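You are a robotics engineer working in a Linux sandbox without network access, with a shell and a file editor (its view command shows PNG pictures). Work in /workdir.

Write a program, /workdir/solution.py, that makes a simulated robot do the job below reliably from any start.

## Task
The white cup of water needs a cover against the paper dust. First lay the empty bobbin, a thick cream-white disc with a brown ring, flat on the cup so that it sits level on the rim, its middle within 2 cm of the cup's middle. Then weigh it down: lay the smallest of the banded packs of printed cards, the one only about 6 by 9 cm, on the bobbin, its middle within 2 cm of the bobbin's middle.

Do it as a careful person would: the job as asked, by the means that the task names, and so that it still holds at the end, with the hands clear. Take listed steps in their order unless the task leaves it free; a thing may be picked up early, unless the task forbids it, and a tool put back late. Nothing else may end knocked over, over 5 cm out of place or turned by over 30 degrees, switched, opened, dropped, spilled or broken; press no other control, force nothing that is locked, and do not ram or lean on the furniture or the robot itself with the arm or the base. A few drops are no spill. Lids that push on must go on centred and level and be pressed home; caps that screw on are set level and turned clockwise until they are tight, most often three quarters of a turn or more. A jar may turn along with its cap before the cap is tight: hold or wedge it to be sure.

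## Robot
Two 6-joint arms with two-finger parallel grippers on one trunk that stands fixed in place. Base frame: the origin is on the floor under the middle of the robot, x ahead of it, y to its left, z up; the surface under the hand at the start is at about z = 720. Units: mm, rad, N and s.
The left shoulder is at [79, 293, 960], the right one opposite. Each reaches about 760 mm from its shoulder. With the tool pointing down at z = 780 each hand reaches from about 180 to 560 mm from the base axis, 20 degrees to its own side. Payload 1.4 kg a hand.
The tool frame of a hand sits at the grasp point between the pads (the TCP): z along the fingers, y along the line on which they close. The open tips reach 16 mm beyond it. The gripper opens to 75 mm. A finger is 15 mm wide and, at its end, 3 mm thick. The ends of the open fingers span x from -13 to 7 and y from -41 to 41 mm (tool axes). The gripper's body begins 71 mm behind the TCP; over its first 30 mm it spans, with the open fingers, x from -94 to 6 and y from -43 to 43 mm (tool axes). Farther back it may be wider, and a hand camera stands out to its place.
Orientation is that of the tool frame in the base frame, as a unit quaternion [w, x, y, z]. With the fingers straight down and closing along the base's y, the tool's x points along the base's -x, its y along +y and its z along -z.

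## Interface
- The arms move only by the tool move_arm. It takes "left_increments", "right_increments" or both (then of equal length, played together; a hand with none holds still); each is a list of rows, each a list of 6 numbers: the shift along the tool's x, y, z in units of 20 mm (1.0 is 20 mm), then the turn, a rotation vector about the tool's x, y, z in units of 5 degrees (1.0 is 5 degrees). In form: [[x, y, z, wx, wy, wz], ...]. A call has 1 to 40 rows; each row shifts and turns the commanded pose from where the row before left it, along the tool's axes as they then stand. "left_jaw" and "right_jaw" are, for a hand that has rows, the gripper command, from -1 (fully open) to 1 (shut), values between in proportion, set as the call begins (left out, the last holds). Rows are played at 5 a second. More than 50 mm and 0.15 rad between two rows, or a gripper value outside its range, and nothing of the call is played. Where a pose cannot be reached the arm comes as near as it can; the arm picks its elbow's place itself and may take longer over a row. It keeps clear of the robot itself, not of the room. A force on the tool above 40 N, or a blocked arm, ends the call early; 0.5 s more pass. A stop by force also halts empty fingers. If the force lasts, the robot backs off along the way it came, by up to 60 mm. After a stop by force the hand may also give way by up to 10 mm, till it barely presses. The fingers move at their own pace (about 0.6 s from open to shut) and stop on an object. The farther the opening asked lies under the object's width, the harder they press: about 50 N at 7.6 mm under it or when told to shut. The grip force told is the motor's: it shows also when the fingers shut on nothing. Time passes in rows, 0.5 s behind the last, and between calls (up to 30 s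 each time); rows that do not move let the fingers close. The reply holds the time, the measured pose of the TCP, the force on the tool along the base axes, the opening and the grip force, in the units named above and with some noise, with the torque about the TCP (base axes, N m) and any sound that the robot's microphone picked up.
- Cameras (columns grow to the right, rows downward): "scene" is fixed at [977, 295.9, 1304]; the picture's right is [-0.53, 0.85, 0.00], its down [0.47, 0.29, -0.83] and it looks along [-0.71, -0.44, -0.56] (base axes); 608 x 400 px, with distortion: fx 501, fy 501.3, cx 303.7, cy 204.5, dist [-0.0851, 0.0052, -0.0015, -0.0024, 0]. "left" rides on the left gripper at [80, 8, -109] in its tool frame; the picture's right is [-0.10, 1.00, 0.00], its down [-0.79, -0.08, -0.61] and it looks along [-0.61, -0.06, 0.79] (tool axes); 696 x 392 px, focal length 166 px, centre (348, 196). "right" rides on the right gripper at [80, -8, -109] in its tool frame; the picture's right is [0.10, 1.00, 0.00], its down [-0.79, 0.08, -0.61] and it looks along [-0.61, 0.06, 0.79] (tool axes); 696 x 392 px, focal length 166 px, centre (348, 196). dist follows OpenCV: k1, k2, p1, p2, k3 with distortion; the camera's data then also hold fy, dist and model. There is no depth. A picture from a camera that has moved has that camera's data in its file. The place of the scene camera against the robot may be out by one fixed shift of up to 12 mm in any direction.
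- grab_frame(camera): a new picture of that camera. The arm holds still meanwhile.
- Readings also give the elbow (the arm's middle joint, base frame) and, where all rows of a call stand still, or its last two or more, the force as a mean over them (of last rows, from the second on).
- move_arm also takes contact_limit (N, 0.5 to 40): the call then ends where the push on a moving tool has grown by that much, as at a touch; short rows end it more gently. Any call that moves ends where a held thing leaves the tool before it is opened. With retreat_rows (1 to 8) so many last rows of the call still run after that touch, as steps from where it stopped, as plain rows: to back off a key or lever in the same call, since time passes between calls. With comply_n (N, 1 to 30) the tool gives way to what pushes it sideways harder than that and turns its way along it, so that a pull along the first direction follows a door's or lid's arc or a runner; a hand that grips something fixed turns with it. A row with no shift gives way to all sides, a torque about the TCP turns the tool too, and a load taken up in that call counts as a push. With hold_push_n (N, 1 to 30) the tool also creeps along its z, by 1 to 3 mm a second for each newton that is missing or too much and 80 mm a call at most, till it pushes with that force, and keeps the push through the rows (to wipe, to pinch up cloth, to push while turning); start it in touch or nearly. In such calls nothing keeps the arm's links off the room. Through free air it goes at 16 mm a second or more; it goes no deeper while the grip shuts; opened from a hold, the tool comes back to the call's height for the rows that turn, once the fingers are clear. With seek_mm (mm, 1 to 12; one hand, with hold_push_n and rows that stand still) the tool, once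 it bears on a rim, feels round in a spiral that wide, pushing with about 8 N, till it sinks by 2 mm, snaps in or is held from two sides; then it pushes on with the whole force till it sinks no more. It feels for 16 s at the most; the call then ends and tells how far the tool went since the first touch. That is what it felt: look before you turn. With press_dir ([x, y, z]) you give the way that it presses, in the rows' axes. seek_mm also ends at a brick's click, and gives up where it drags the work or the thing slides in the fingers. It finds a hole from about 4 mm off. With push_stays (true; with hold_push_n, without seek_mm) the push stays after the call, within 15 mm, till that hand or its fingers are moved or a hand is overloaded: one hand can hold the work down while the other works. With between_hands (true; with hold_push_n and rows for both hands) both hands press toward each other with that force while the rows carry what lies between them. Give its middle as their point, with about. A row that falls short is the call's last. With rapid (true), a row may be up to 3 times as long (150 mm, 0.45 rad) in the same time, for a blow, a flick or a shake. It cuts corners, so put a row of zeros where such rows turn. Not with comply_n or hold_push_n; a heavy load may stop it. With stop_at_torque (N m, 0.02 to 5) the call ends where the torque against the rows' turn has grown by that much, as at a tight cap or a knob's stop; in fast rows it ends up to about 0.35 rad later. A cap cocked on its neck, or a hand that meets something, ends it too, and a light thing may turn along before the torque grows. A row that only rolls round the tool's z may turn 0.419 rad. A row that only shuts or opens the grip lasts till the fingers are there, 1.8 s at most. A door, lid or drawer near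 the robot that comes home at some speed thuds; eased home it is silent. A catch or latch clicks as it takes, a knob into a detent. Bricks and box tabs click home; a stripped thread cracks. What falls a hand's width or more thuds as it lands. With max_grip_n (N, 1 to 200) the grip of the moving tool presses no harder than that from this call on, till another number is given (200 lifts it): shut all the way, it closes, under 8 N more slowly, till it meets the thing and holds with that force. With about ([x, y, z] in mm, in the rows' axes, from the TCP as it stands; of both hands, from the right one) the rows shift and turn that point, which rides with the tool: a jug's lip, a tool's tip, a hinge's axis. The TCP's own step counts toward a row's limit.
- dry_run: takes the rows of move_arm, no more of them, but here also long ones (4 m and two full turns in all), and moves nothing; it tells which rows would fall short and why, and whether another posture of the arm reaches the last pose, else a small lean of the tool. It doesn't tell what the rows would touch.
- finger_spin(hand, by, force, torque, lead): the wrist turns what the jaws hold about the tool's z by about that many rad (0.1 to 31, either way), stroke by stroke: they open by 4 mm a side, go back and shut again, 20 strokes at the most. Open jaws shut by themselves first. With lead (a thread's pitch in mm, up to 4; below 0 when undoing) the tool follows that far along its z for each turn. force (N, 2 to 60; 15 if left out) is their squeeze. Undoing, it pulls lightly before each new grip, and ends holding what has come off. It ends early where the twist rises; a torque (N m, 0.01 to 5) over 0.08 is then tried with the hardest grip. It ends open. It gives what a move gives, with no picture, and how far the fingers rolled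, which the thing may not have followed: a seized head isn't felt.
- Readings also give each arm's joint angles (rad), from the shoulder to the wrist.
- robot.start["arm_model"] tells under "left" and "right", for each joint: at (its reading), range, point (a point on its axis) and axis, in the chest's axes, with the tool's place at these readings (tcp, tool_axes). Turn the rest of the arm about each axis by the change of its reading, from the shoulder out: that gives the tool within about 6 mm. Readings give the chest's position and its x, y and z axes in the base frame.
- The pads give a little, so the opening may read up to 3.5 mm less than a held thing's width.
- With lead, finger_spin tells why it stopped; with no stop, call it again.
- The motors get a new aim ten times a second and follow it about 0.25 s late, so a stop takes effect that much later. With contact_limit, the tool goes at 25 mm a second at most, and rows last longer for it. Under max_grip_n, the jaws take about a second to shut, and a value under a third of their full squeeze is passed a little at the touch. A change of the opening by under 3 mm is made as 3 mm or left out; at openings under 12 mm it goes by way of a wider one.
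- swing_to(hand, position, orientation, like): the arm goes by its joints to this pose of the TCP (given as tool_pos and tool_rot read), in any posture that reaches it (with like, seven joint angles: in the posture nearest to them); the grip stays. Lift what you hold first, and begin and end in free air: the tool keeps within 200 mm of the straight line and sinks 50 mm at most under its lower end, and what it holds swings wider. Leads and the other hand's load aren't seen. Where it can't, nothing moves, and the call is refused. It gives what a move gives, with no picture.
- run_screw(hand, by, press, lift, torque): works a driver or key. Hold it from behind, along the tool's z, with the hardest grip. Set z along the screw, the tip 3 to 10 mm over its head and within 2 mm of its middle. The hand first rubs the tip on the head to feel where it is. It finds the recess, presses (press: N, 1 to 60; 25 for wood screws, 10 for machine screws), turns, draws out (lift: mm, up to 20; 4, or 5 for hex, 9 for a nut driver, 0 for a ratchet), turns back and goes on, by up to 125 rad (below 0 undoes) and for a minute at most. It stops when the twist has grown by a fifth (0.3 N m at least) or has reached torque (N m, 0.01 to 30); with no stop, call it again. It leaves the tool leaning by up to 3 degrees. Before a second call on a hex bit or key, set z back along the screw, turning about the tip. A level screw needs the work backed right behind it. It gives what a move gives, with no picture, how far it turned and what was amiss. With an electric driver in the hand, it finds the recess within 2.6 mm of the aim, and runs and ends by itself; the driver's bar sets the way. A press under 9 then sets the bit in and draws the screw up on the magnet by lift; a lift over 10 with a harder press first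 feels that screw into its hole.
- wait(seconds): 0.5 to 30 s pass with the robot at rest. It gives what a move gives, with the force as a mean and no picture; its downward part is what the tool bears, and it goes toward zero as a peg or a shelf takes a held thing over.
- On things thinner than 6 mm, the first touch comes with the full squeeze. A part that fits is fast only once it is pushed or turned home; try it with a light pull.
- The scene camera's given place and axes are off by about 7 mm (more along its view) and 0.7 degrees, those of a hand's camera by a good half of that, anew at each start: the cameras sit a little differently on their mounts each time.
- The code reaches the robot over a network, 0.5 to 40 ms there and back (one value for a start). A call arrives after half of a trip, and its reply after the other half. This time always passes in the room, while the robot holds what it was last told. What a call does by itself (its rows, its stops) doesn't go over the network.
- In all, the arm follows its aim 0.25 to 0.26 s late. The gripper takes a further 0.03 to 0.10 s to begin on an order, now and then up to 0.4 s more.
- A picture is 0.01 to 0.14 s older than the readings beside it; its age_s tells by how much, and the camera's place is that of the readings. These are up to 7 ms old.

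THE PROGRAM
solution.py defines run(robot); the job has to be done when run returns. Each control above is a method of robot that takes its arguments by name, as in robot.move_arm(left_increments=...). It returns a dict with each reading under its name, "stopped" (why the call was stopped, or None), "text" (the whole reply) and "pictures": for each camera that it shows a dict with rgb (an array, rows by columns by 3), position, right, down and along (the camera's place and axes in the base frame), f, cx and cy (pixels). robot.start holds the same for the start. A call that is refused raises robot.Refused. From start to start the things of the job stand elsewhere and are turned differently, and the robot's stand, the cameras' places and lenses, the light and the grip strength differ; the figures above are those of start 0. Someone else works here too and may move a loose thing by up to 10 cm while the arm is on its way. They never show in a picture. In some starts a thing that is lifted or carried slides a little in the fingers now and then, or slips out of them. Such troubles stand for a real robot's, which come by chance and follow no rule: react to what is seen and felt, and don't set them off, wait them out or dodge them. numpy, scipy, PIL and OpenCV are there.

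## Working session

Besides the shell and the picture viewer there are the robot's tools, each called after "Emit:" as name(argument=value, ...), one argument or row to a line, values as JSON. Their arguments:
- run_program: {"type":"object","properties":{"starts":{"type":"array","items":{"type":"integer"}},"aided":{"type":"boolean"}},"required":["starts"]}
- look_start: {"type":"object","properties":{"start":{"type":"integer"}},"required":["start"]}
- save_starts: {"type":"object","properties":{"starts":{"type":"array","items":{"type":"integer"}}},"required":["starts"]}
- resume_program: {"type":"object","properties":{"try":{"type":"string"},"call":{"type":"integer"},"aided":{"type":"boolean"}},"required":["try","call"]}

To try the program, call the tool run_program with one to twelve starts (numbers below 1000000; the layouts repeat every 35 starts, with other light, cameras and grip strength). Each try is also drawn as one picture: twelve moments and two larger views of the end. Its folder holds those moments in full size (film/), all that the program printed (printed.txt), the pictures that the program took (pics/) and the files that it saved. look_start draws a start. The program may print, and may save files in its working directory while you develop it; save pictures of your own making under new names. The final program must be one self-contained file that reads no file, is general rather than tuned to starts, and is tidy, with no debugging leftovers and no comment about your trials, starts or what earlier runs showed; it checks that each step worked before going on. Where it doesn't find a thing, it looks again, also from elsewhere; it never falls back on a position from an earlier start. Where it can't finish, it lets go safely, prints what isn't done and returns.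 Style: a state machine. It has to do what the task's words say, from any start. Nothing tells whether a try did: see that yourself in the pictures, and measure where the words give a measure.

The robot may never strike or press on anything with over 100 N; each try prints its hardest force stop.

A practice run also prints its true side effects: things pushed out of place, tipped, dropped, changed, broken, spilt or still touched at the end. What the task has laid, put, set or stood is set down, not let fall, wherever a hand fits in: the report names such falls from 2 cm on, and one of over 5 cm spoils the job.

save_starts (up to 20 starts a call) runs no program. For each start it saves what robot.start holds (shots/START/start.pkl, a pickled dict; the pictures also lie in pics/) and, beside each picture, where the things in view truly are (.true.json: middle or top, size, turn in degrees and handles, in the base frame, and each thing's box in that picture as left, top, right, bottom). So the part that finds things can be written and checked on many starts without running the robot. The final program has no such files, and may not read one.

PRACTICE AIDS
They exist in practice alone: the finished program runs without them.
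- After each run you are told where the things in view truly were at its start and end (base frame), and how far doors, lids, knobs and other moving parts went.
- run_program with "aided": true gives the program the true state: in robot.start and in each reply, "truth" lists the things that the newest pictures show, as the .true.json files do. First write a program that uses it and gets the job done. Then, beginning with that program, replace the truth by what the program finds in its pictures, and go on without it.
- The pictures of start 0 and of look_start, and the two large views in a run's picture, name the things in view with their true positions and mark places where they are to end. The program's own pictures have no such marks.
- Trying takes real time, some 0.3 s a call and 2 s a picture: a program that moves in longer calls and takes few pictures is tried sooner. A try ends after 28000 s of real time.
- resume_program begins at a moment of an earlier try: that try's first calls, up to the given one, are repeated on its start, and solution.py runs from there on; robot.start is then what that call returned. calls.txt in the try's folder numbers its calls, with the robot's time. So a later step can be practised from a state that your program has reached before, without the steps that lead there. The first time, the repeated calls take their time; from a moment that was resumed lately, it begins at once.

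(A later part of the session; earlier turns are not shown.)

```bash
cd /workdir && cat src/a_vision.py
```

```text
"""Covers the cup with the bobbin, then weighs the bobbin down with the small pack of cards.

Things are found by matching their edges in a picture: roughly by the scene camera, then
closely by the camera of the hand that works on them. Lengths are in mm, angles in rad.
"""

import itertools
from dataclasses import dataclass

import cv2
import numpy as np
from scipy.spatial.transform import Rotation

UP = np.array([0.0, 0.0, 1.0])
FLAT = np.array([1.0, 1.0, 0.0])
TABLE = 720.0
WORK_AREA = np.array([[200.0, -650.0], [900.0, 650.0]])


# ---------------------------------------------------------------- geometry

def length(vector):
    return float(np.linalg.norm(vector))


def unit(vectors):
    return vectors / (np.linalg.norm(vectors, axis=-1, keepdims=True) + 1e-12)


def turn(vector):
    return cv2.Rodrigues(np.asarray(vector, float))[0]


def turn_of(matrix):
    return Rotation.from_matrix(matrix).as_rotvec()


def direction(heading):
    return np.array([np.cos(heading), np.sin(heading), 0.0])


def heading_of(vector):
    return float(np.arctan2(vector[1], vector[0]))


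class Pose:
    """A position p and an orientation R."""

    def __init__(self, p, R=None):
        self.p = np.array(p, float)
        self.R = np.eye(3) if R is None else np.array(R, float)

    def __matmul__(self, other):
        return Pose(self.p + self.R @ other.p, self.R @ other.R)

    def inverse(self):
        return Pose(-self.R.T @ self.p, self.R.T)

    def apply(self, points):
        return points @ self.R.T + self.p

    def local(self, points):
        return (points - self.p) @ self.R

    def moved(self, shift, spin=(0.0, 0.0, 0.0)):
        return Pose(self.p + shift, turn(spin) @ self.R)

    @property
    def levelling(self):
        """The turn that would set this pose's z upright."""
        axis = np.cross(self.R[:, 2], UP)
        return unit(axis) * np.arctan2(length(axis), self.R[2, 2])


def prism(radius, low, high, sides=20):
    """An upright convex solid, as the normals and offsets of its faces."""
    normals = [direction(2 * np.pi * side / sides) for side in range(sides)]
    return np.vstack([normals, UP, -UP]), np.r_[np.full(sides, radius), high, -low]


def block(half):
    return np.vstack([np.eye(3), -np.eye(3)]), np.r_[half, half]


def hidden(solid, eye, points):
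    """Which of the points the convex solid hides from the eye."""
    normals, offsets = solid
    rate = (points - eye) @ normals.T
    rate = np.where(np.abs(rate) < 1e-9, 1e-9, rate)
    share = (offsets - normals @ eye) / rate
    enter = np.where(rate < 0, share, 0.0).max(1)
    leave = np.where(rate > 0, share, 1.0).min(1)
    return np.maximum(enter, 0.0) < np.minimum(leave, 1.0)


# ---------------------------------------------------------------- shapes
# An edge is a list of samples: point, tangent, inward direction, and the look of its inner side.

DARK, CREAM, BROWN, ANY = range(4)


def circle(radius, z, count, look, inward=1.0):
    angles = (np.arange(count) + 0.5) * 2 * np.pi / count
    out = np.c_[np.cos(angles), np.sin(angles), np.zeros(count)]
    return np.c_[out * radius + UP * z, np.cross(UP, out), -out * inward, np.full(count, look)]


def line(start, end, inward, look, spacing=3.0):
    start, end = np.array(start, float), np.array(end, float)
    count = max(2, int(length(end - start) / spacing))
    share = (np.arange(count)[:, None] + 0.5) / count
    rest = np.tile(np.r_[unit(end - start), inward, look], (count, 1))
    return np.c_[start + share * (end - start), rest]


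def flanks(radius, low, high, eye, look, taper=0.0):
    """The two side outlines of an upright round body whose radius is given at its top."""
    ratio = (radius + taper * (eye[2] - high)) / max(length(eye[:2]), 1e-6)
    spread = np.arccos(np.clip(ratio, -1.0, 1.0))
    foot = radius - taper * (high - low)
    sides = [direction(heading_of(eye) + sign * spread) for sign in (-1, 1)]
    return np.vstack([line(out * foot + UP * low, out * radius + UP * high, -out, look) for out in sides])


def facing(samples, eye):
    return samples[np.einsum("ij,ij->i", eye - samples[:, :3], samples[:, 6:9]) < 0]


class Cup:
    name = "cup"
    half, radius, bore, taper = 37.5, 36.3, 34.3, 0.05
    yaws = (0.0,)
    solids = ()
    hull = prism(radius, -half, half)

    def edges(self, eye):
        outside = flanks(self.radius, 8 - self.half, self.half, eye, ANY, self.taper)
        if eye[2] < self.half + 5:
            return outside
        water = circle(self.bore - self.taper * self.half, 0.0, 48, DARK)
        at_rim = water[:, :2] + (eye[:2] - water[:, :2]) * self.half / eye[2]
        water = water[np.linalg.norm(at_rim, axis=1) < self.bore - 2]
        return np.vstack([outside, water, circle(self.bore, self.half, 72, DARK)])


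class Bobbin:
    name = "bobbin"
    half, radius, waist, core, ring = 13.0, 36.0, 11.0, 13.2, (7.7, 12.0)
    yaws = (0.0,)
    solids = (prism(radius - 0.8, waist, half - 0.1), prism(radius - 0.8, 0.1 - half, -waist - 0.1),
              prism(core - 0.5, 1 - half, half - 1))
    hull = prism(radius + 1, -half - 1, half + 1)
    # The bobbin nearly fills the open fingers, so they run in from the side around its upper flange.
    width, squeeze, overhangs = 72.0, 25.0, (0.0,)
    way_in = ((36.0, 65.0), (33.0, 32.0), (30.0, 11.0), (15.0, 5.0), (0.0, 0.0))

    def edges(self, eye):
        side = 1.0 if eye[2] >= 0 else -1.0
        top = side * self.half
        return np.vstack([circle(self.radius, top, 64, CREAM),
                          facing(circle(self.radius, -top, 64, CREAM), eye),
                          circle(self.core, -side * self.waist, 24, DARK),
                          flanks(self.core, -self.waist, self.waist, eye, DARK),
                          circle(self.ring[1], top, 28, BROWN),
                          circle(self.ring[0], top, 20, BROWN, inward=-1.0)])


class Pack:
    name = "pack"
    size = np.array([45.0, 30.0, 15.0])
    half, radius, band, panel = 15.0, 50.0, 14.5, (14.5, 40.6, 26.4)
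    yaws = tuple(np.arange(24) * np.pi / 12)
    solids = (block(size - 0.3),)
    hull = block(size + 1)
    width, squeeze, overhangs = 60.0, 45.0, (4.0, 14.0, 24.0)
    way_in = ((22.0, 68.0), (8.0, 34.0), (0.0, 0.0))

    def edges(self, eye):
        axes, top = np.eye(3), (2, 1.0)
        faces = list(itertools.product(range(3), (1.0, -1.0)))
        seen = [(axis, sign) for axis, sign in faces if sign * eye[axis] > self.size[axis] + 0.03 * length(eye)]
        rows = []
        for face, other in itertools.product(seen, faces):
            if face[0] == other[0] or (other in seen and other != top):
                continue
            along = 3 - face[0] - other[0]
            middle = (axes[face[0]] * face[1] + axes[other[0]] * other[1]) * self.size
            run = axes[along] * (self.size[along] - 1.0)
            border = line(middle - run, middle + run, -axes[other[0]] * other[1], CREAM if face == top else DARK)
            border[np.abs(border[:, 0]) < self.band, 9] = ANY
            rows.append(border)
        for (axis, sign), end in itertools.product(seen, (1.0, -1.0)):
            if axis == 1:
                middle = np.array([end * self.band, sign * self.size[1], 0.0])
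                rows.append(line(middle - UP * (self.half - 2), middle + UP * (self.half - 2), axes[0] * end, DARK))
        if top in seen:
            (a, b, w), z = self.panel, self.half
            rows += [line((a, -w, z), (a, w, z), axes[0], DARK), line((b, -w, z), (b, w, z), -axes[0], DARK),
                     line((a, w, z), (b, w, z), -axes[1], DARK), line((a, -w, z), (b, -w, z), axes[1], DARK)]
        return np.vstack(rows) if rows else np.zeros((0, 10))


class Fingers:
    """The open fingers, in the tool frame."""

    gap = 38.1
    inner = ((4.0, 15.4), (-4.5, 15.8), (-10.0, 10.8), (-19.0, 0.3), (-33.0, -21.5))
    outer = ((2.7, 11.0), (4.3, 3.0), (5.5, -5.0), (8.3, -16.0), (13.1, -27.0), (19.3, -42.0))
    yaws = (0.0,)
    solids = ()

    def edges(self, eye):
        rows = []
        for side in (1.0, -1.0):
            inner = [(x, side * self.gap, z) for x, z in self.inner]
            outer = [(6.0, side * (self.gap + y), z) for y, z in self.outer]
            rows += [line(a, b, (0, side, 0), DARK, 1.5) for a, b in zip(inner, inner[1:])]
            rows += [line(a, b, (0, -side, 0), DARK, 1.5) for a, b in zip(outer, outer[1:])]
        return np.vstack(rows)

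    @staticmethod
    def hulls(opening):
        offsets = np.array([0.5 - opening / 2, 8.5 + opening / 2, 8.0, 20.5, 18.0, 200.0])
        return [(np.array([[0, -side, 0], [0, side, 0.36], [1, 0, 0], [-1, 0, 0.8], UP, -UP]), offsets)
                for side in (1.0, -1.0)]


CUP, BOBBIN, PACK, FINGERS = Cup(), Bobbin(), Pack(), Fingers()


# ---------------------------------------------------------------- pictures

def camera_pose(picture):
    axes = np.c_[picture["right"], picture["down"], picture["along"]]
    return Pose(picture["position"], Rotation.from_matrix(axes).as_matrix())


def likeness(slopes, normals, looks):
    """The strength of the wanted kind of edge across the normals, and a score for it from 0 to 1."""
    nx, ny = normals[..., 0], normals[..., 1]
    light, light_along = slopes[..., 0] * nx + slopes[..., 1] * ny, slopes[..., 1] * nx - slopes[..., 0] * ny
    warm, warm_along = slopes[..., 2] * nx + slopes[..., 3] * ny, slopes[..., 3] * nx - slopes[..., 2] * ny
    strength = np.choose(looks, [-light, 0.7 * np.abs(light) + 1.5 * warm, 0.7 * (warm - light), np.abs(light)])
    strength = np.maximum(strength, 0.0)
    clutter = 6 * light_along ** 2 + 3 * warm_along ** 2 + 0.012 ** 2
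    return strength, strength ** 2 / (strength ** 2 + clutter)


class View:
    """A picture with its camera. Screens are solids, with their poses, that hide what lies behind them."""

    PAD = 100

    def __init__(self, picture, pose):
        self.pose = pose
        self.screens = []
        self.focal = np.array([picture["f"], picture.get("fy", picture["f"])])
        self.centre = np.array([picture["cx"], picture["cy"]]) - 0.5
        self.dist = picture.get("dist")
        rgb = np.asarray(picture["rgb"], np.float32)
        light = rgb.mean(2)
        pale = (light >= np.percentile(light, 55)) & (np.ptp(rgb, axis=2) < 0.22 * light)
        rgb = rgb / np.maximum(np.median(rgb[pale] if pale.any() else rgb.reshape(-1, 3), axis=0), 1)
        self.light = rgb.mean(2)
        self.size = np.array(light.shape[::-1])
        channels = (cv2.GaussianBlur(self.light, (0, 0), 0.7), cv2.GaussianBlur(rgb[..., 0] - rgb[..., 2], (0, 0), 1))
        self.slopes = np.dstack([cv2.Sobel(channel, cv2.CV_32F, dx, 1 - dx, ksize=1) / 2
                                 for channel in channels for dx in (1, 0)])
        self.vote_maps = {}

    def project(self, points):
        local = self.pose.local(points)
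        xy = local[..., :2] / np.maximum(local[..., 2:], 1e-3)
        if self.dist is not None:
            k1, k2, p1, p2, k3 = self.dist
            x, y = xy[..., 0], xy[..., 1]
            r2 = np.minimum(x * x + y * y, 2.0)
            gain = 1 + r2 * (k1 + r2 * (k2 + r2 * k3))
            xy = np.stack([x * gain + 2 * p1 * x * y + p2 * (r2 + 2 * x * x),
                           y * gain + 2 * p2 * x * y + p1 * (r2 + 2 * y * y)], -1)
        return xy * self.focal + self.centre

    def ray(self, pixel):
        """The line of sight through a pixel, scaled to a depth of 1."""
        xy = (pixel - self.centre) / self.focal
        for _ in range(0 if self.dist is None else 5):
            xy = xy + (pixel - self.project(self.pose.apply(np.r_[xy, 1.0]))) / self.focal
        return self.pose.R @ np.r_[xy, 1.0]

    def at_height(self, pose, z):
        """The pose, slid along its line of sight to the height z."""
        sight = pose.p - self.pose.p
        return Pose(self.pose.p + sight * (z - self.pose.p[2]) / sight[2], pose.R)

    def inside(self, pixels, margin=3):
        return ((pixels >= margin) & (pixels <= self.size - 1 - margin)).all(-1)

    def outline(self, shape, pose):
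        """The shape's unhidden edge samples: their points, pixels, inward normals in the picture and looks."""
        eye = pose.local(self.pose.p)
        rows = shape.edges(eye)
        for solid in shape.solids:
            rows = rows[~hidden(solid, eye, rows[:, :3])]
        for solid, place in self.screens:
            rows = rows[~hidden(solid, place.local(self.pose.p), place.local(pose.apply(rows[:, :3])))]
        points = rows[:, :3]
        pixels = self.project(pose.apply(points))
        along = self.project(pose.apply(points + 0.2 * rows[:, 3:6])) - pixels
        inward = self.project(pose.apply(points + 0.2 * rows[:, 6:9])) - pixels
        normals = unit(along)[:, ::-1] * [1.0, -1.0]
        normals[(normals * inward).sum(1) < 0] *= -1
        return points, pixels, normals, rows[:, 9].astype(int)

    @staticmethod
    def sample(image, pixels):
        pixels = pixels.astype(np.float32)
        return cv2.remap(image, pixels[..., 0], pixels[..., 1], cv2.INTER_LINEAR, borderMode=cv2.BORDER_REPLICATE)

    def votes(self, look, sector):
        """A padded map of the scores of one kind of edge that faces one of 16 ways."""
        if (look, sector) not in self.vote_maps:
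            score = likeness(self.slopes, direction(sector * np.pi / 8).astype(np.float32), look)[1]
            score = cv2.GaussianBlur(cv2.dilate(score.astype(np.float32), np.ones((3, 3))), (0, 0), 0.8)
            self.vote_maps[look, sector] = np.pad(score, self.PAD)
        return self.vote_maps[look, sector]


# ---------------------------------------------------------------- matching

@dataclass
class Match:
    pose: Pose
    quality: float


NO_MATCH = Match(Pose(np.zeros(3)), 0.0)


def best(matches):
    return max(matches, key=lambda match: match.quality)


def slide(view, shape, pose, reach):
    """Shifts the shape's outline by up to reach pixels to where it fits best."""
    _, pixels, normals, looks = view.outline(shape, pose)
    keep = view.inside(pixels, reach + 1 - view.PAD)
    if keep.sum() < 20:
        return Match(pose, 0.0)
    sectors = np.round(np.arctan2(normals[:, 1], normals[:, 0]) * 8 / np.pi).astype(int) % 16
    corners = np.round(pixels[keep]).astype(int) + view.PAD - reach
    span = 2 * reach + 1
    total = np.zeros((span, span), np.float32)
    for (u, v), sector, look in zip(corners, sectors[keep], looks[keep]):
        total += view.votes(look, sector)[v:v + span, u:u + span]
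    v, u = np.unravel_index(total.argmax(), total.shape)
    ray = view.ray(view.project(pose.p) + [u - reach, v - reach])
    return Match(Pose(view.pose.p + ray * view.pose.local(pose.p)[2], pose.R), total.max() / len(pixels))


def nearest_edges(view, pixels, normals, looks, reach):
    """For each sample, where along its normal the picture's edge lies, and that edge's score."""
    steps = np.arange(-reach - 0.5, reach + 0.51, 0.5)
    probes = pixels[:, None] + normals[:, None] * steps[:, None]
    along = normals[:, None, ::-1] * [1.0, -1.0]
    slopes = sum(view.sample(view.slopes, probes + along * k) for k in (-1, 0, 1)) / 3
    strength, score = likeness(slopes, normals[:, None], looks[:, None])
    before, here, after = strength[:, :-2], strength[:, 1:-1], strength[:, 2:]
    score = np.where((here >= before) & (here > after), score[:, 1:-1], 0.0)
    peak = (score * here ** 0.3 * np.exp(-0.5 * (steps[1:-1] / reach) ** 2)).argmax(1)
    before, here, after, score = (values[np.arange(len(peak)), peak] for values in (before, here, after, score))
    offset = steps[peak + 1] + 0.25 * np.clip((before - after) / np.minimum(before - 2 * here + after, -1e-9), -1, 1)
    return (pixels * normals).sum(1) + offset, score


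def refine(view, shape, pose, prior, spread):
    """Fits all six freedoms of the pose; spread tells how far each may stray from the prior."""
    stiffness = np.diag(1.0 / np.square(spread))
    for reach in (4, 3, 2, 2, 1.5, 1.5):
        samples = view.outline(shape, pose)
        shown = view.inside(samples[1])
        if shown.sum() < 20:
            return Match(pose, 0.0)
        points, pixels, normals, looks = (values[shown] for values in samples)
        target, score = nearest_edges(view, pixels, normals, looks, reach)
        for _ in range(3):
            world = pose.apply(points)
            pixels = view.project(world)
            miss = target - (pixels * normals).sum(1)
            pull = np.stack([((view.project(world + 0.1 * axis) - pixels) * normals).sum(1) / 0.1
                             for axis in np.eye(3)], 1)
            jacobian = np.c_[pull, np.cross(world - pose.p, pull)]
            weight = 2 * score / (1 + (miss / (0.3 * reach)) ** 2) ** 2
            strayed = np.r_[pose.p - prior.p, turn_of(pose.R @ prior.R.T)]
            step = np.linalg.solve(jacobian.T @ (jacobian * weight[:, None]) + stiffness,
                                   jacobian.T @ (weight * miss) - stiffness @ strayed)
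            pose = pose.moved(step[:3], step[3:])
    agreement = score * np.exp(-0.5 * (miss / 0.8) ** 2)
    return Match(pose, float(agreement.sum() / max(shown.sum(), 0.7 * len(shown))))


def match_near(view, shape, guess, doubt, sway):
    """Matches a shape that lies within about doubt mm of the guess and leans by about sway."""
    sight = guess.p - view.pose.p
    reach = int(np.clip(view.focal[0] * (1.2 * doubt / length(sight) + sway), 6, 48))
    stretches = 1 + doubt / length(sight) * np.linspace(-1, 1, 5 if doubt > 8 else 3)
    pitches = (-1.5 * sway, 0.0, 1.5 * sway) if sway > 0.02 else (0.0,)
    yaws = (-0.08, 0.0, 0.08) if len(shape.yaws) > 1 else (0.0,)
    rough = [slide(view, shape, guess.moved(sight * (stretch - 1), view.pose.R[:, 0] * pitch + UP * yaw), reach)
             for stretch, pitch, yaw in itertools.product(stretches, pitches, yaws)]
    rough.sort(key=lambda match: -match.quality)
    spread = [doubt, doubt, doubt, sway, sway, 0.1]
    return best([refine(view, shape, pose, guess, spread) for pose in [guess] + [m.pose for m in rough[:4]]])


def search(view, shape, z, sway):
    """The best matches in the whole picture of a level shape whose middle is at the height z."""
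    pitch = int(0.11 * view.focal[0])
    rough = []
    for pixel in itertools.product(*(range(pitch // 3, size + pitch // 3, pitch) for size in view.size)):
        ray = view.ray(np.array(pixel, float))
        depth = (z - view.pose.p[2]) / min(ray[2], -1e-6)
        spot = view.pose.p + ray * depth
        if 60 < depth < 3.5 * view.focal[0] and in_work_area(spot):
            rough += [slide(view, shape, Pose(spot, turn(UP * yaw)), int(0.6 * pitch) + 1) for yaw in shape.yaws]
    poses = []
    for match in sorted(rough, key=lambda match: -match.quality):
        if len(poses) < 6 and all(length(match.pose.p - other.p) > 15 or length(match.pose.R - other.R) > 0.5
                                  for other in poses):
            poses.append(view.at_height(match.pose, z))
    return [refine(view, shape, pose, pose, [15, 15, 15, sway, sway, 0.2]) for pose in poses]


def in_work_area(point):
    return bool(np.all((WORK_AREA[0] < point[:2]) & (point[:2] < WORK_AREA[1])))


def bare(view, point, radius=80.0):
    """Whether the view shows nothing but plain table around the point."""
    steps = np.arange(-radius, radius + 1, 4.0)
    patch = np.stack(np.meshgrid(point[0] + steps, point[1] + steps, [TABLE]), -1)[:, :, 0]
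    pixels = view.project(patch)
    if not in_work_area(point) or not view.inside(pixels).all():
        return False
    return bool(view.sample(view.light, pixels).min() > 0.7 and np.abs(view.sample(view.slopes, pixels)).max() < 0.04)
```

```bash
cd /workdir && cat src/b_arm.py
```

```text
# ---------------------------------------------------------------- arms

SEEN, TRACKED = 0.5, 0.33    # the least match quality for a first look at a thing, and for the looks after it
TRAVEL_HEIGHT = 940.0
TRUNK_FRONT = 195.0          # a hand's camera has to stay ahead of this x
LEAST_SLACK = 2.0
SHOULDER_OFFSET, WRIST_LINK = 20.0, 73.5
# Points in the tool frame: where the pads take a thing, the camera, and the wrist.
PADS, CAMERA, WRIST = np.array([[-2.0, 0.0, 4.0], [80.0, 0.0, -109.0], [-44.0, 0.0, -167.0]])
# Balls (x, y, z, radius) in the tool frame that cover the open fingers, the body and the camera.
HAND = np.array([(x, side * y, z, radius) for side in (1, -1) for x, y, z, radius in (
    (-3, 38, 8, 8), (-15, 42, -42, 20), (-20, 22, -90, 28), (-70, 22, -90, 28), (45, 0, -115, 26), (80, 8, -112, 20))])


class Setback(Exception):
    """A step did not work."""


def leaning(heading, tilt):
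    """The tool's orientation with the fingers leaning outward by tilt and the camera below them."""
    ahead = direction(heading)
    z = np.sin(tilt) * ahead - np.cos(tilt) * UP
    x = -np.cos(tilt) * ahead - np.sin(tilt) * UP
    return np.c_[x, np.cross(z, x), z]


class Arm:
    """One arm with its gripper and camera.

    The readings of the tool's orientation are some degrees off. twist is the correction, measured
    on things that lie level, and sway is the doubt about it, which grows again with every long move.
    """

    def __init__(self, robot, side):
        self.robot, self.side = robot, side
        self.reply = robot.start
        self.command = self.reading
        self.twist, self.sway = np.eye(3), 0.06
        self.shut = False
        self.mount = self.reading.inverse() @ camera_pose(robot.start["pictures"][side])
        self.mount_quality = SEEN
        joints = np.array(robot.start["arm_model"][side]["point"]) + robot.start["chest position"]
        self.base = np.r_[joints[0, :2], joints[1, 2]]
        self.span = length(joints[3] - joints[1]) + length(joints[4] - joints[3])

    @property
    def reading(self):
        w, x, y, z = self.reply[self.side + "_tool_rot"]
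        return Pose(self.reply[self.side + "_tool_pos"], Rotation.from_quat([x, y, z, w]).as_matrix())

    @property
    def tool(self):
        return self.reading @ Pose(np.zeros(3), self.twist)

    @property
    def opening(self):
        return self.reply[self.side + "_opening"]

    @property
    def holding(self):
        return self.shut and self.opening > 10

    def bearing(self, point):
        return heading_of(point - self.base)

    def command_for(self, tool):
        return Pose(tool.p, tool.R @ self.twist.T)

    def slack(self, command):
        """How much farther the arm could stretch at this commanded pose."""
        wrist = command.apply(WRIST)
        outward = unit((wrist - self.base) * FLAT)
        link = unit(outward * (outward @ command.R[:, 2]) + UP * command.R[2, 2])
        return self.span - length(wrist - WRIST_LINK * link - self.base - SHOULDER_OFFSET * outward)

    def within_reach(self, command):
        command = command.moved([max(0.0, TRUNK_FRONT - command.apply(CAMERA)[0]), 0.0, 0.0])
        for _ in range(3):
            command = command.moved(direction(self.bearing(command.p)) * min(0.0, self.slack(command) - LEAST_SLACK))
        return command

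    def send(self, rows, **options):
        self.reply = self.robot.move_arm(**{self.side + "_increments": rows}, **options)

    def pause(self, seconds):
        self.reply = self.robot.wait(seconds=seconds)

    def set_jaws(self, shut, **options):
        self.send([[0.0] * 6] * 5, **{self.side + "_jaw": 1.0 if shut else -1.0}, **options)
        self.shut = shut

    def play(self, command, step=30.0):
        """Takes the commanded pose along a straight line to a new one, or as near to it as the arm reaches."""
        command = self.within_reach(command)
        shift, spin = command.p - self.command.p, turn_of(self.command.R.T @ command.R)
        count = int(np.clip(np.ceil(max(length(shift) / step, length(spin) / 0.1)), 1, 40))
        shift, spin = shift / count, spin / count
        self.send([np.r_[shift @ self.command.R @ turn(spin * row) / 20, np.degrees(spin) / 5].tolist()
                   for row in range(count)])
        fell_short = any("out of reach" in key for key in self.reply)
        self.command = self.reading if fell_short or self.reply["stopped"] else command
        if self.reply["stopped"]:
            raise Setback(self.reply["stopped"])

    def go(self, tool, step=30.0):
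        if length(tool.p - self.command.p) > 100:
            self.sway = max(self.sway, 0.04)
        self.play(self.command_for(tool), step)

    def rise(self):
        climb = TRAVEL_HEIGHT - self.tool.p[2]
        if climb > 15:
            self.go(self.tool.moved(UP * climb), step=20.0)

    def travel(self, tool):
        """Goes to a pose over the top of everything on the table."""
        self.rise()
        self.go(Pose(np.r_[tool.p[:2], max(tool.p[2], TRAVEL_HEIGHT)], tool.R))
        if tool.p[2] < TRAVEL_HEIGHT:
            self.go(tool)

    def nudge(self, shift, orientation=None):
        """A short step of the command. A hand that stays far behind its command has met something."""
        spin = np.zeros(3) if orientation is None else turn_of(orientation @ self.tool.R.T)
        self.play(self.command.moved(shift, 0.8 * spin * (length(spin) > 0.015)), step=10.0)
        if length(self.command.p - self.tool.p) > 25:
            self.play(self.reading, step=10.0)
            raise Setback("the hand is blocked")

    def follow(self, goal, step=8.0):
        """Leads the tool to a pose near by, making up after each step for what friction held back."""
        start = self.tool.p
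        legs = max(1, int(np.ceil(length(goal.p - start) / step)))
        for leg in range(1, legs + 4):
            self.nudge(start + (goal.p - start) * min(leg / legs, 1.0) - self.tool.p, goal.R)
            miss = goal.p - self.tool.p
            if leg >= legs and length(miss) < 3.5 and abs(miss @ goal.R[:, 1]) < 1.2:
                return

    def sink(self, rest, height):
        """One step down toward a height above the tool pose rest, keeping in line with it while still clear."""
        miss = rest.p - self.tool.p
        if miss[2] < -5:
            self.nudge(0.5 * miss * FLAT + UP * np.clip(miss[2] + height, -5.0, -2.5), rest.R)
        else:
            self.nudge(-2.5 * UP)

    def touch_down(self, rest, doubt):
        """Sinks until a support stops the hand, which is expected within doubt mm of the tool pose rest."""
        heights = []
        while len(heights) < 4 or heights[-4] - heights[-1] > 2.5 or heights[-1] > rest.p[2] + doubt:
            if self.tool.p[2] < rest.p[2] - doubt - 5 or len(heights) > 100:
                raise Setback("no support was felt")
            self.sink(rest, doubt)
            heights.append(self.tool.p[2])
        self.nudge(5.0 * UP)

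    def view(self):
        """A picture from the hand. While the fingers are open, they show where its camera truly sits."""
        tool = self.tool
        view = View(self.robot.grab_frame(camera=self.side)["pictures"][self.side], tool @ self.mount)
        if self.opening > 74:
            fingers = match_near(view, FINGERS, tool, 5.0, 0.007)
            if fingers.quality > self.mount_quality:
                self.mount, self.mount_quality = fingers.pose.inverse() @ view.pose, fingers.quality
                view.pose = tool @ self.mount
        view.screens = [(hull, tool) for hull in FINGERS.hulls(self.opening)]
        return view

    def sight(self, view, shape, guess, doubt, least=SEEN):
        """The pose of a level thing in a picture from the hand, or None; its lean corrects the twist."""
        match = match_near(view, shape, guess, doubt, self.sway)
        if match.quality < least or length(match.pose.p - guess.p) > 2 * doubt + 400 * self.sway:
            return None
        tool = self.tool
        self.twist = self.twist @ turn(tool.R.T @ match.pose.levelling)
        self.sway = max(0.012, self.sway / 2)
        return self.tool @ tool.inverse() @ match.pose


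# ---------------------------------------------------------------- grips

BEST_TILT = np.radians(33.0)
TILTS = np.radians(np.r_[0.0, 11.0, 22.0, np.arange(33.0, 56.0, 1.5)])
HOLD_HEIGHT = 25.0          # over its underside, where the fingers cross a thing
TIP_GAP, CAMERA_GAP = 5.0, 22.0    # how far the fingertips and the camera stay over the surface
OVERLOOK = (40.0, 140.0)    # how far short of a thing, and how far above it, the hand first looks at it
ASIDE, STANDOFF, POISED = 95.0, 35.0, 22.0    # a held thing waits so far beside and above its support, then over it


@dataclass
class Thing:
    shape: object
    pose: Pose

    @property
    def top(self):
        return self.pose.p + UP * self.shape.half


@dataclass
class Grip:
    """A way to take a thing. overhang is how far short of its middle the fingers take it."""

    arm: Arm
    heading: float
    tilt: float
    overhang: float
    cost: float = 0.0

    def tool(self, shape, middle, station=(0.0, 0.0), heading=None):
        """The tool's pose at a station (so far short, so far above) by a thing with this middle."""
        heading = self.heading if heading is None else heading
        hand = Pose(np.zeros(3), leaning(heading, self.tilt))
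        tip, camera = HOLD_HEIGHT + hand.apply(np.array([[6.0, 0.0, 16.0], CAMERA]) - PADS)[:, 2]
        deeper = min(tip - TIP_GAP, camera - CAMERA_GAP) / np.cos(self.tilt)
        short, above = station
        hold = middle + UP * (HOLD_HEIGHT - shape.half + above) - direction(heading) * (self.overhang + short)
        return Pose(hold - hand.apply(PADS - UP * deeper), hand.R)


def along_pack(pose, heading):
    """Of the two ways along the pack, the one nearer to the heading."""
    return heading + (heading_of(pose.R[:, 0]) - heading + np.pi / 2) % np.pi - np.pi / 2


def clearance(tool, things):
    """The least gap between the hand and the things, each taken as an upright cylinder, or the trunk."""
    balls = tool.apply(HAND[:, :3])
    gaps = [np.maximum(np.linalg.norm((balls - thing.top) * FLAT, axis=1) - thing.shape.radius,
                       balls[:, 2] - thing.top[2]) - HAND[:, 3] for thing in things]
    return float(np.min(gaps, initial=tool.apply(CAMERA)[0] - TRUNK_FRONT))


def choose_grip(arms, load, goal, others):
    """The best grip that takes the load and lays it with its middle at the goal, or None."""
    grips = []
    for arm in arms:
        bearing = arm.bearing(load.pose.p)
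        if load.shape is PACK:
            headings = [along_pack(load.pose, bearing)]
        else:
            headings = bearing + np.radians(np.arange(-75, 76, 15))
        for heading, tilt, overhang in itertools.product(headings, TILTS, load.shape.overhangs):
            grip = Grip(arm, heading, tilt, overhang)
            slack = arm.slack(arm.command_for(grip.tool(load.shape, goal, (0.0, POISED), arm.bearing(goal))))
            if slack < (-25.0 if tilt == TILTS[-1] and load.shape is BOBBIN else 0.0):
                continue
            way_in = [grip.tool(load.shape, load.pose.p, station) for station in load.shape.way_in]
            slack_in = min(arm.slack(arm.command_for(tool)) for tool in way_in)
            gap = min(clearance(tool, others) for tool in way_in)
            if slack_in > LEAST_SLACK and gap > 0:
                slack = min(slack, slack_in)
                grip.cost = ((10 * (tilt - BEST_TILT)) ** 2 + (overhang / 9) ** 2 + 2 * (heading - bearing) ** 2
                             + (max(0.0, 30 - slack) / 6) ** 2 + (max(0.0, 25 - gap) / 5) ** 2 - slack / 500)
                grips.append(grip)
    return min(grips, key=lambda grip: grip.cost, default=None)
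```

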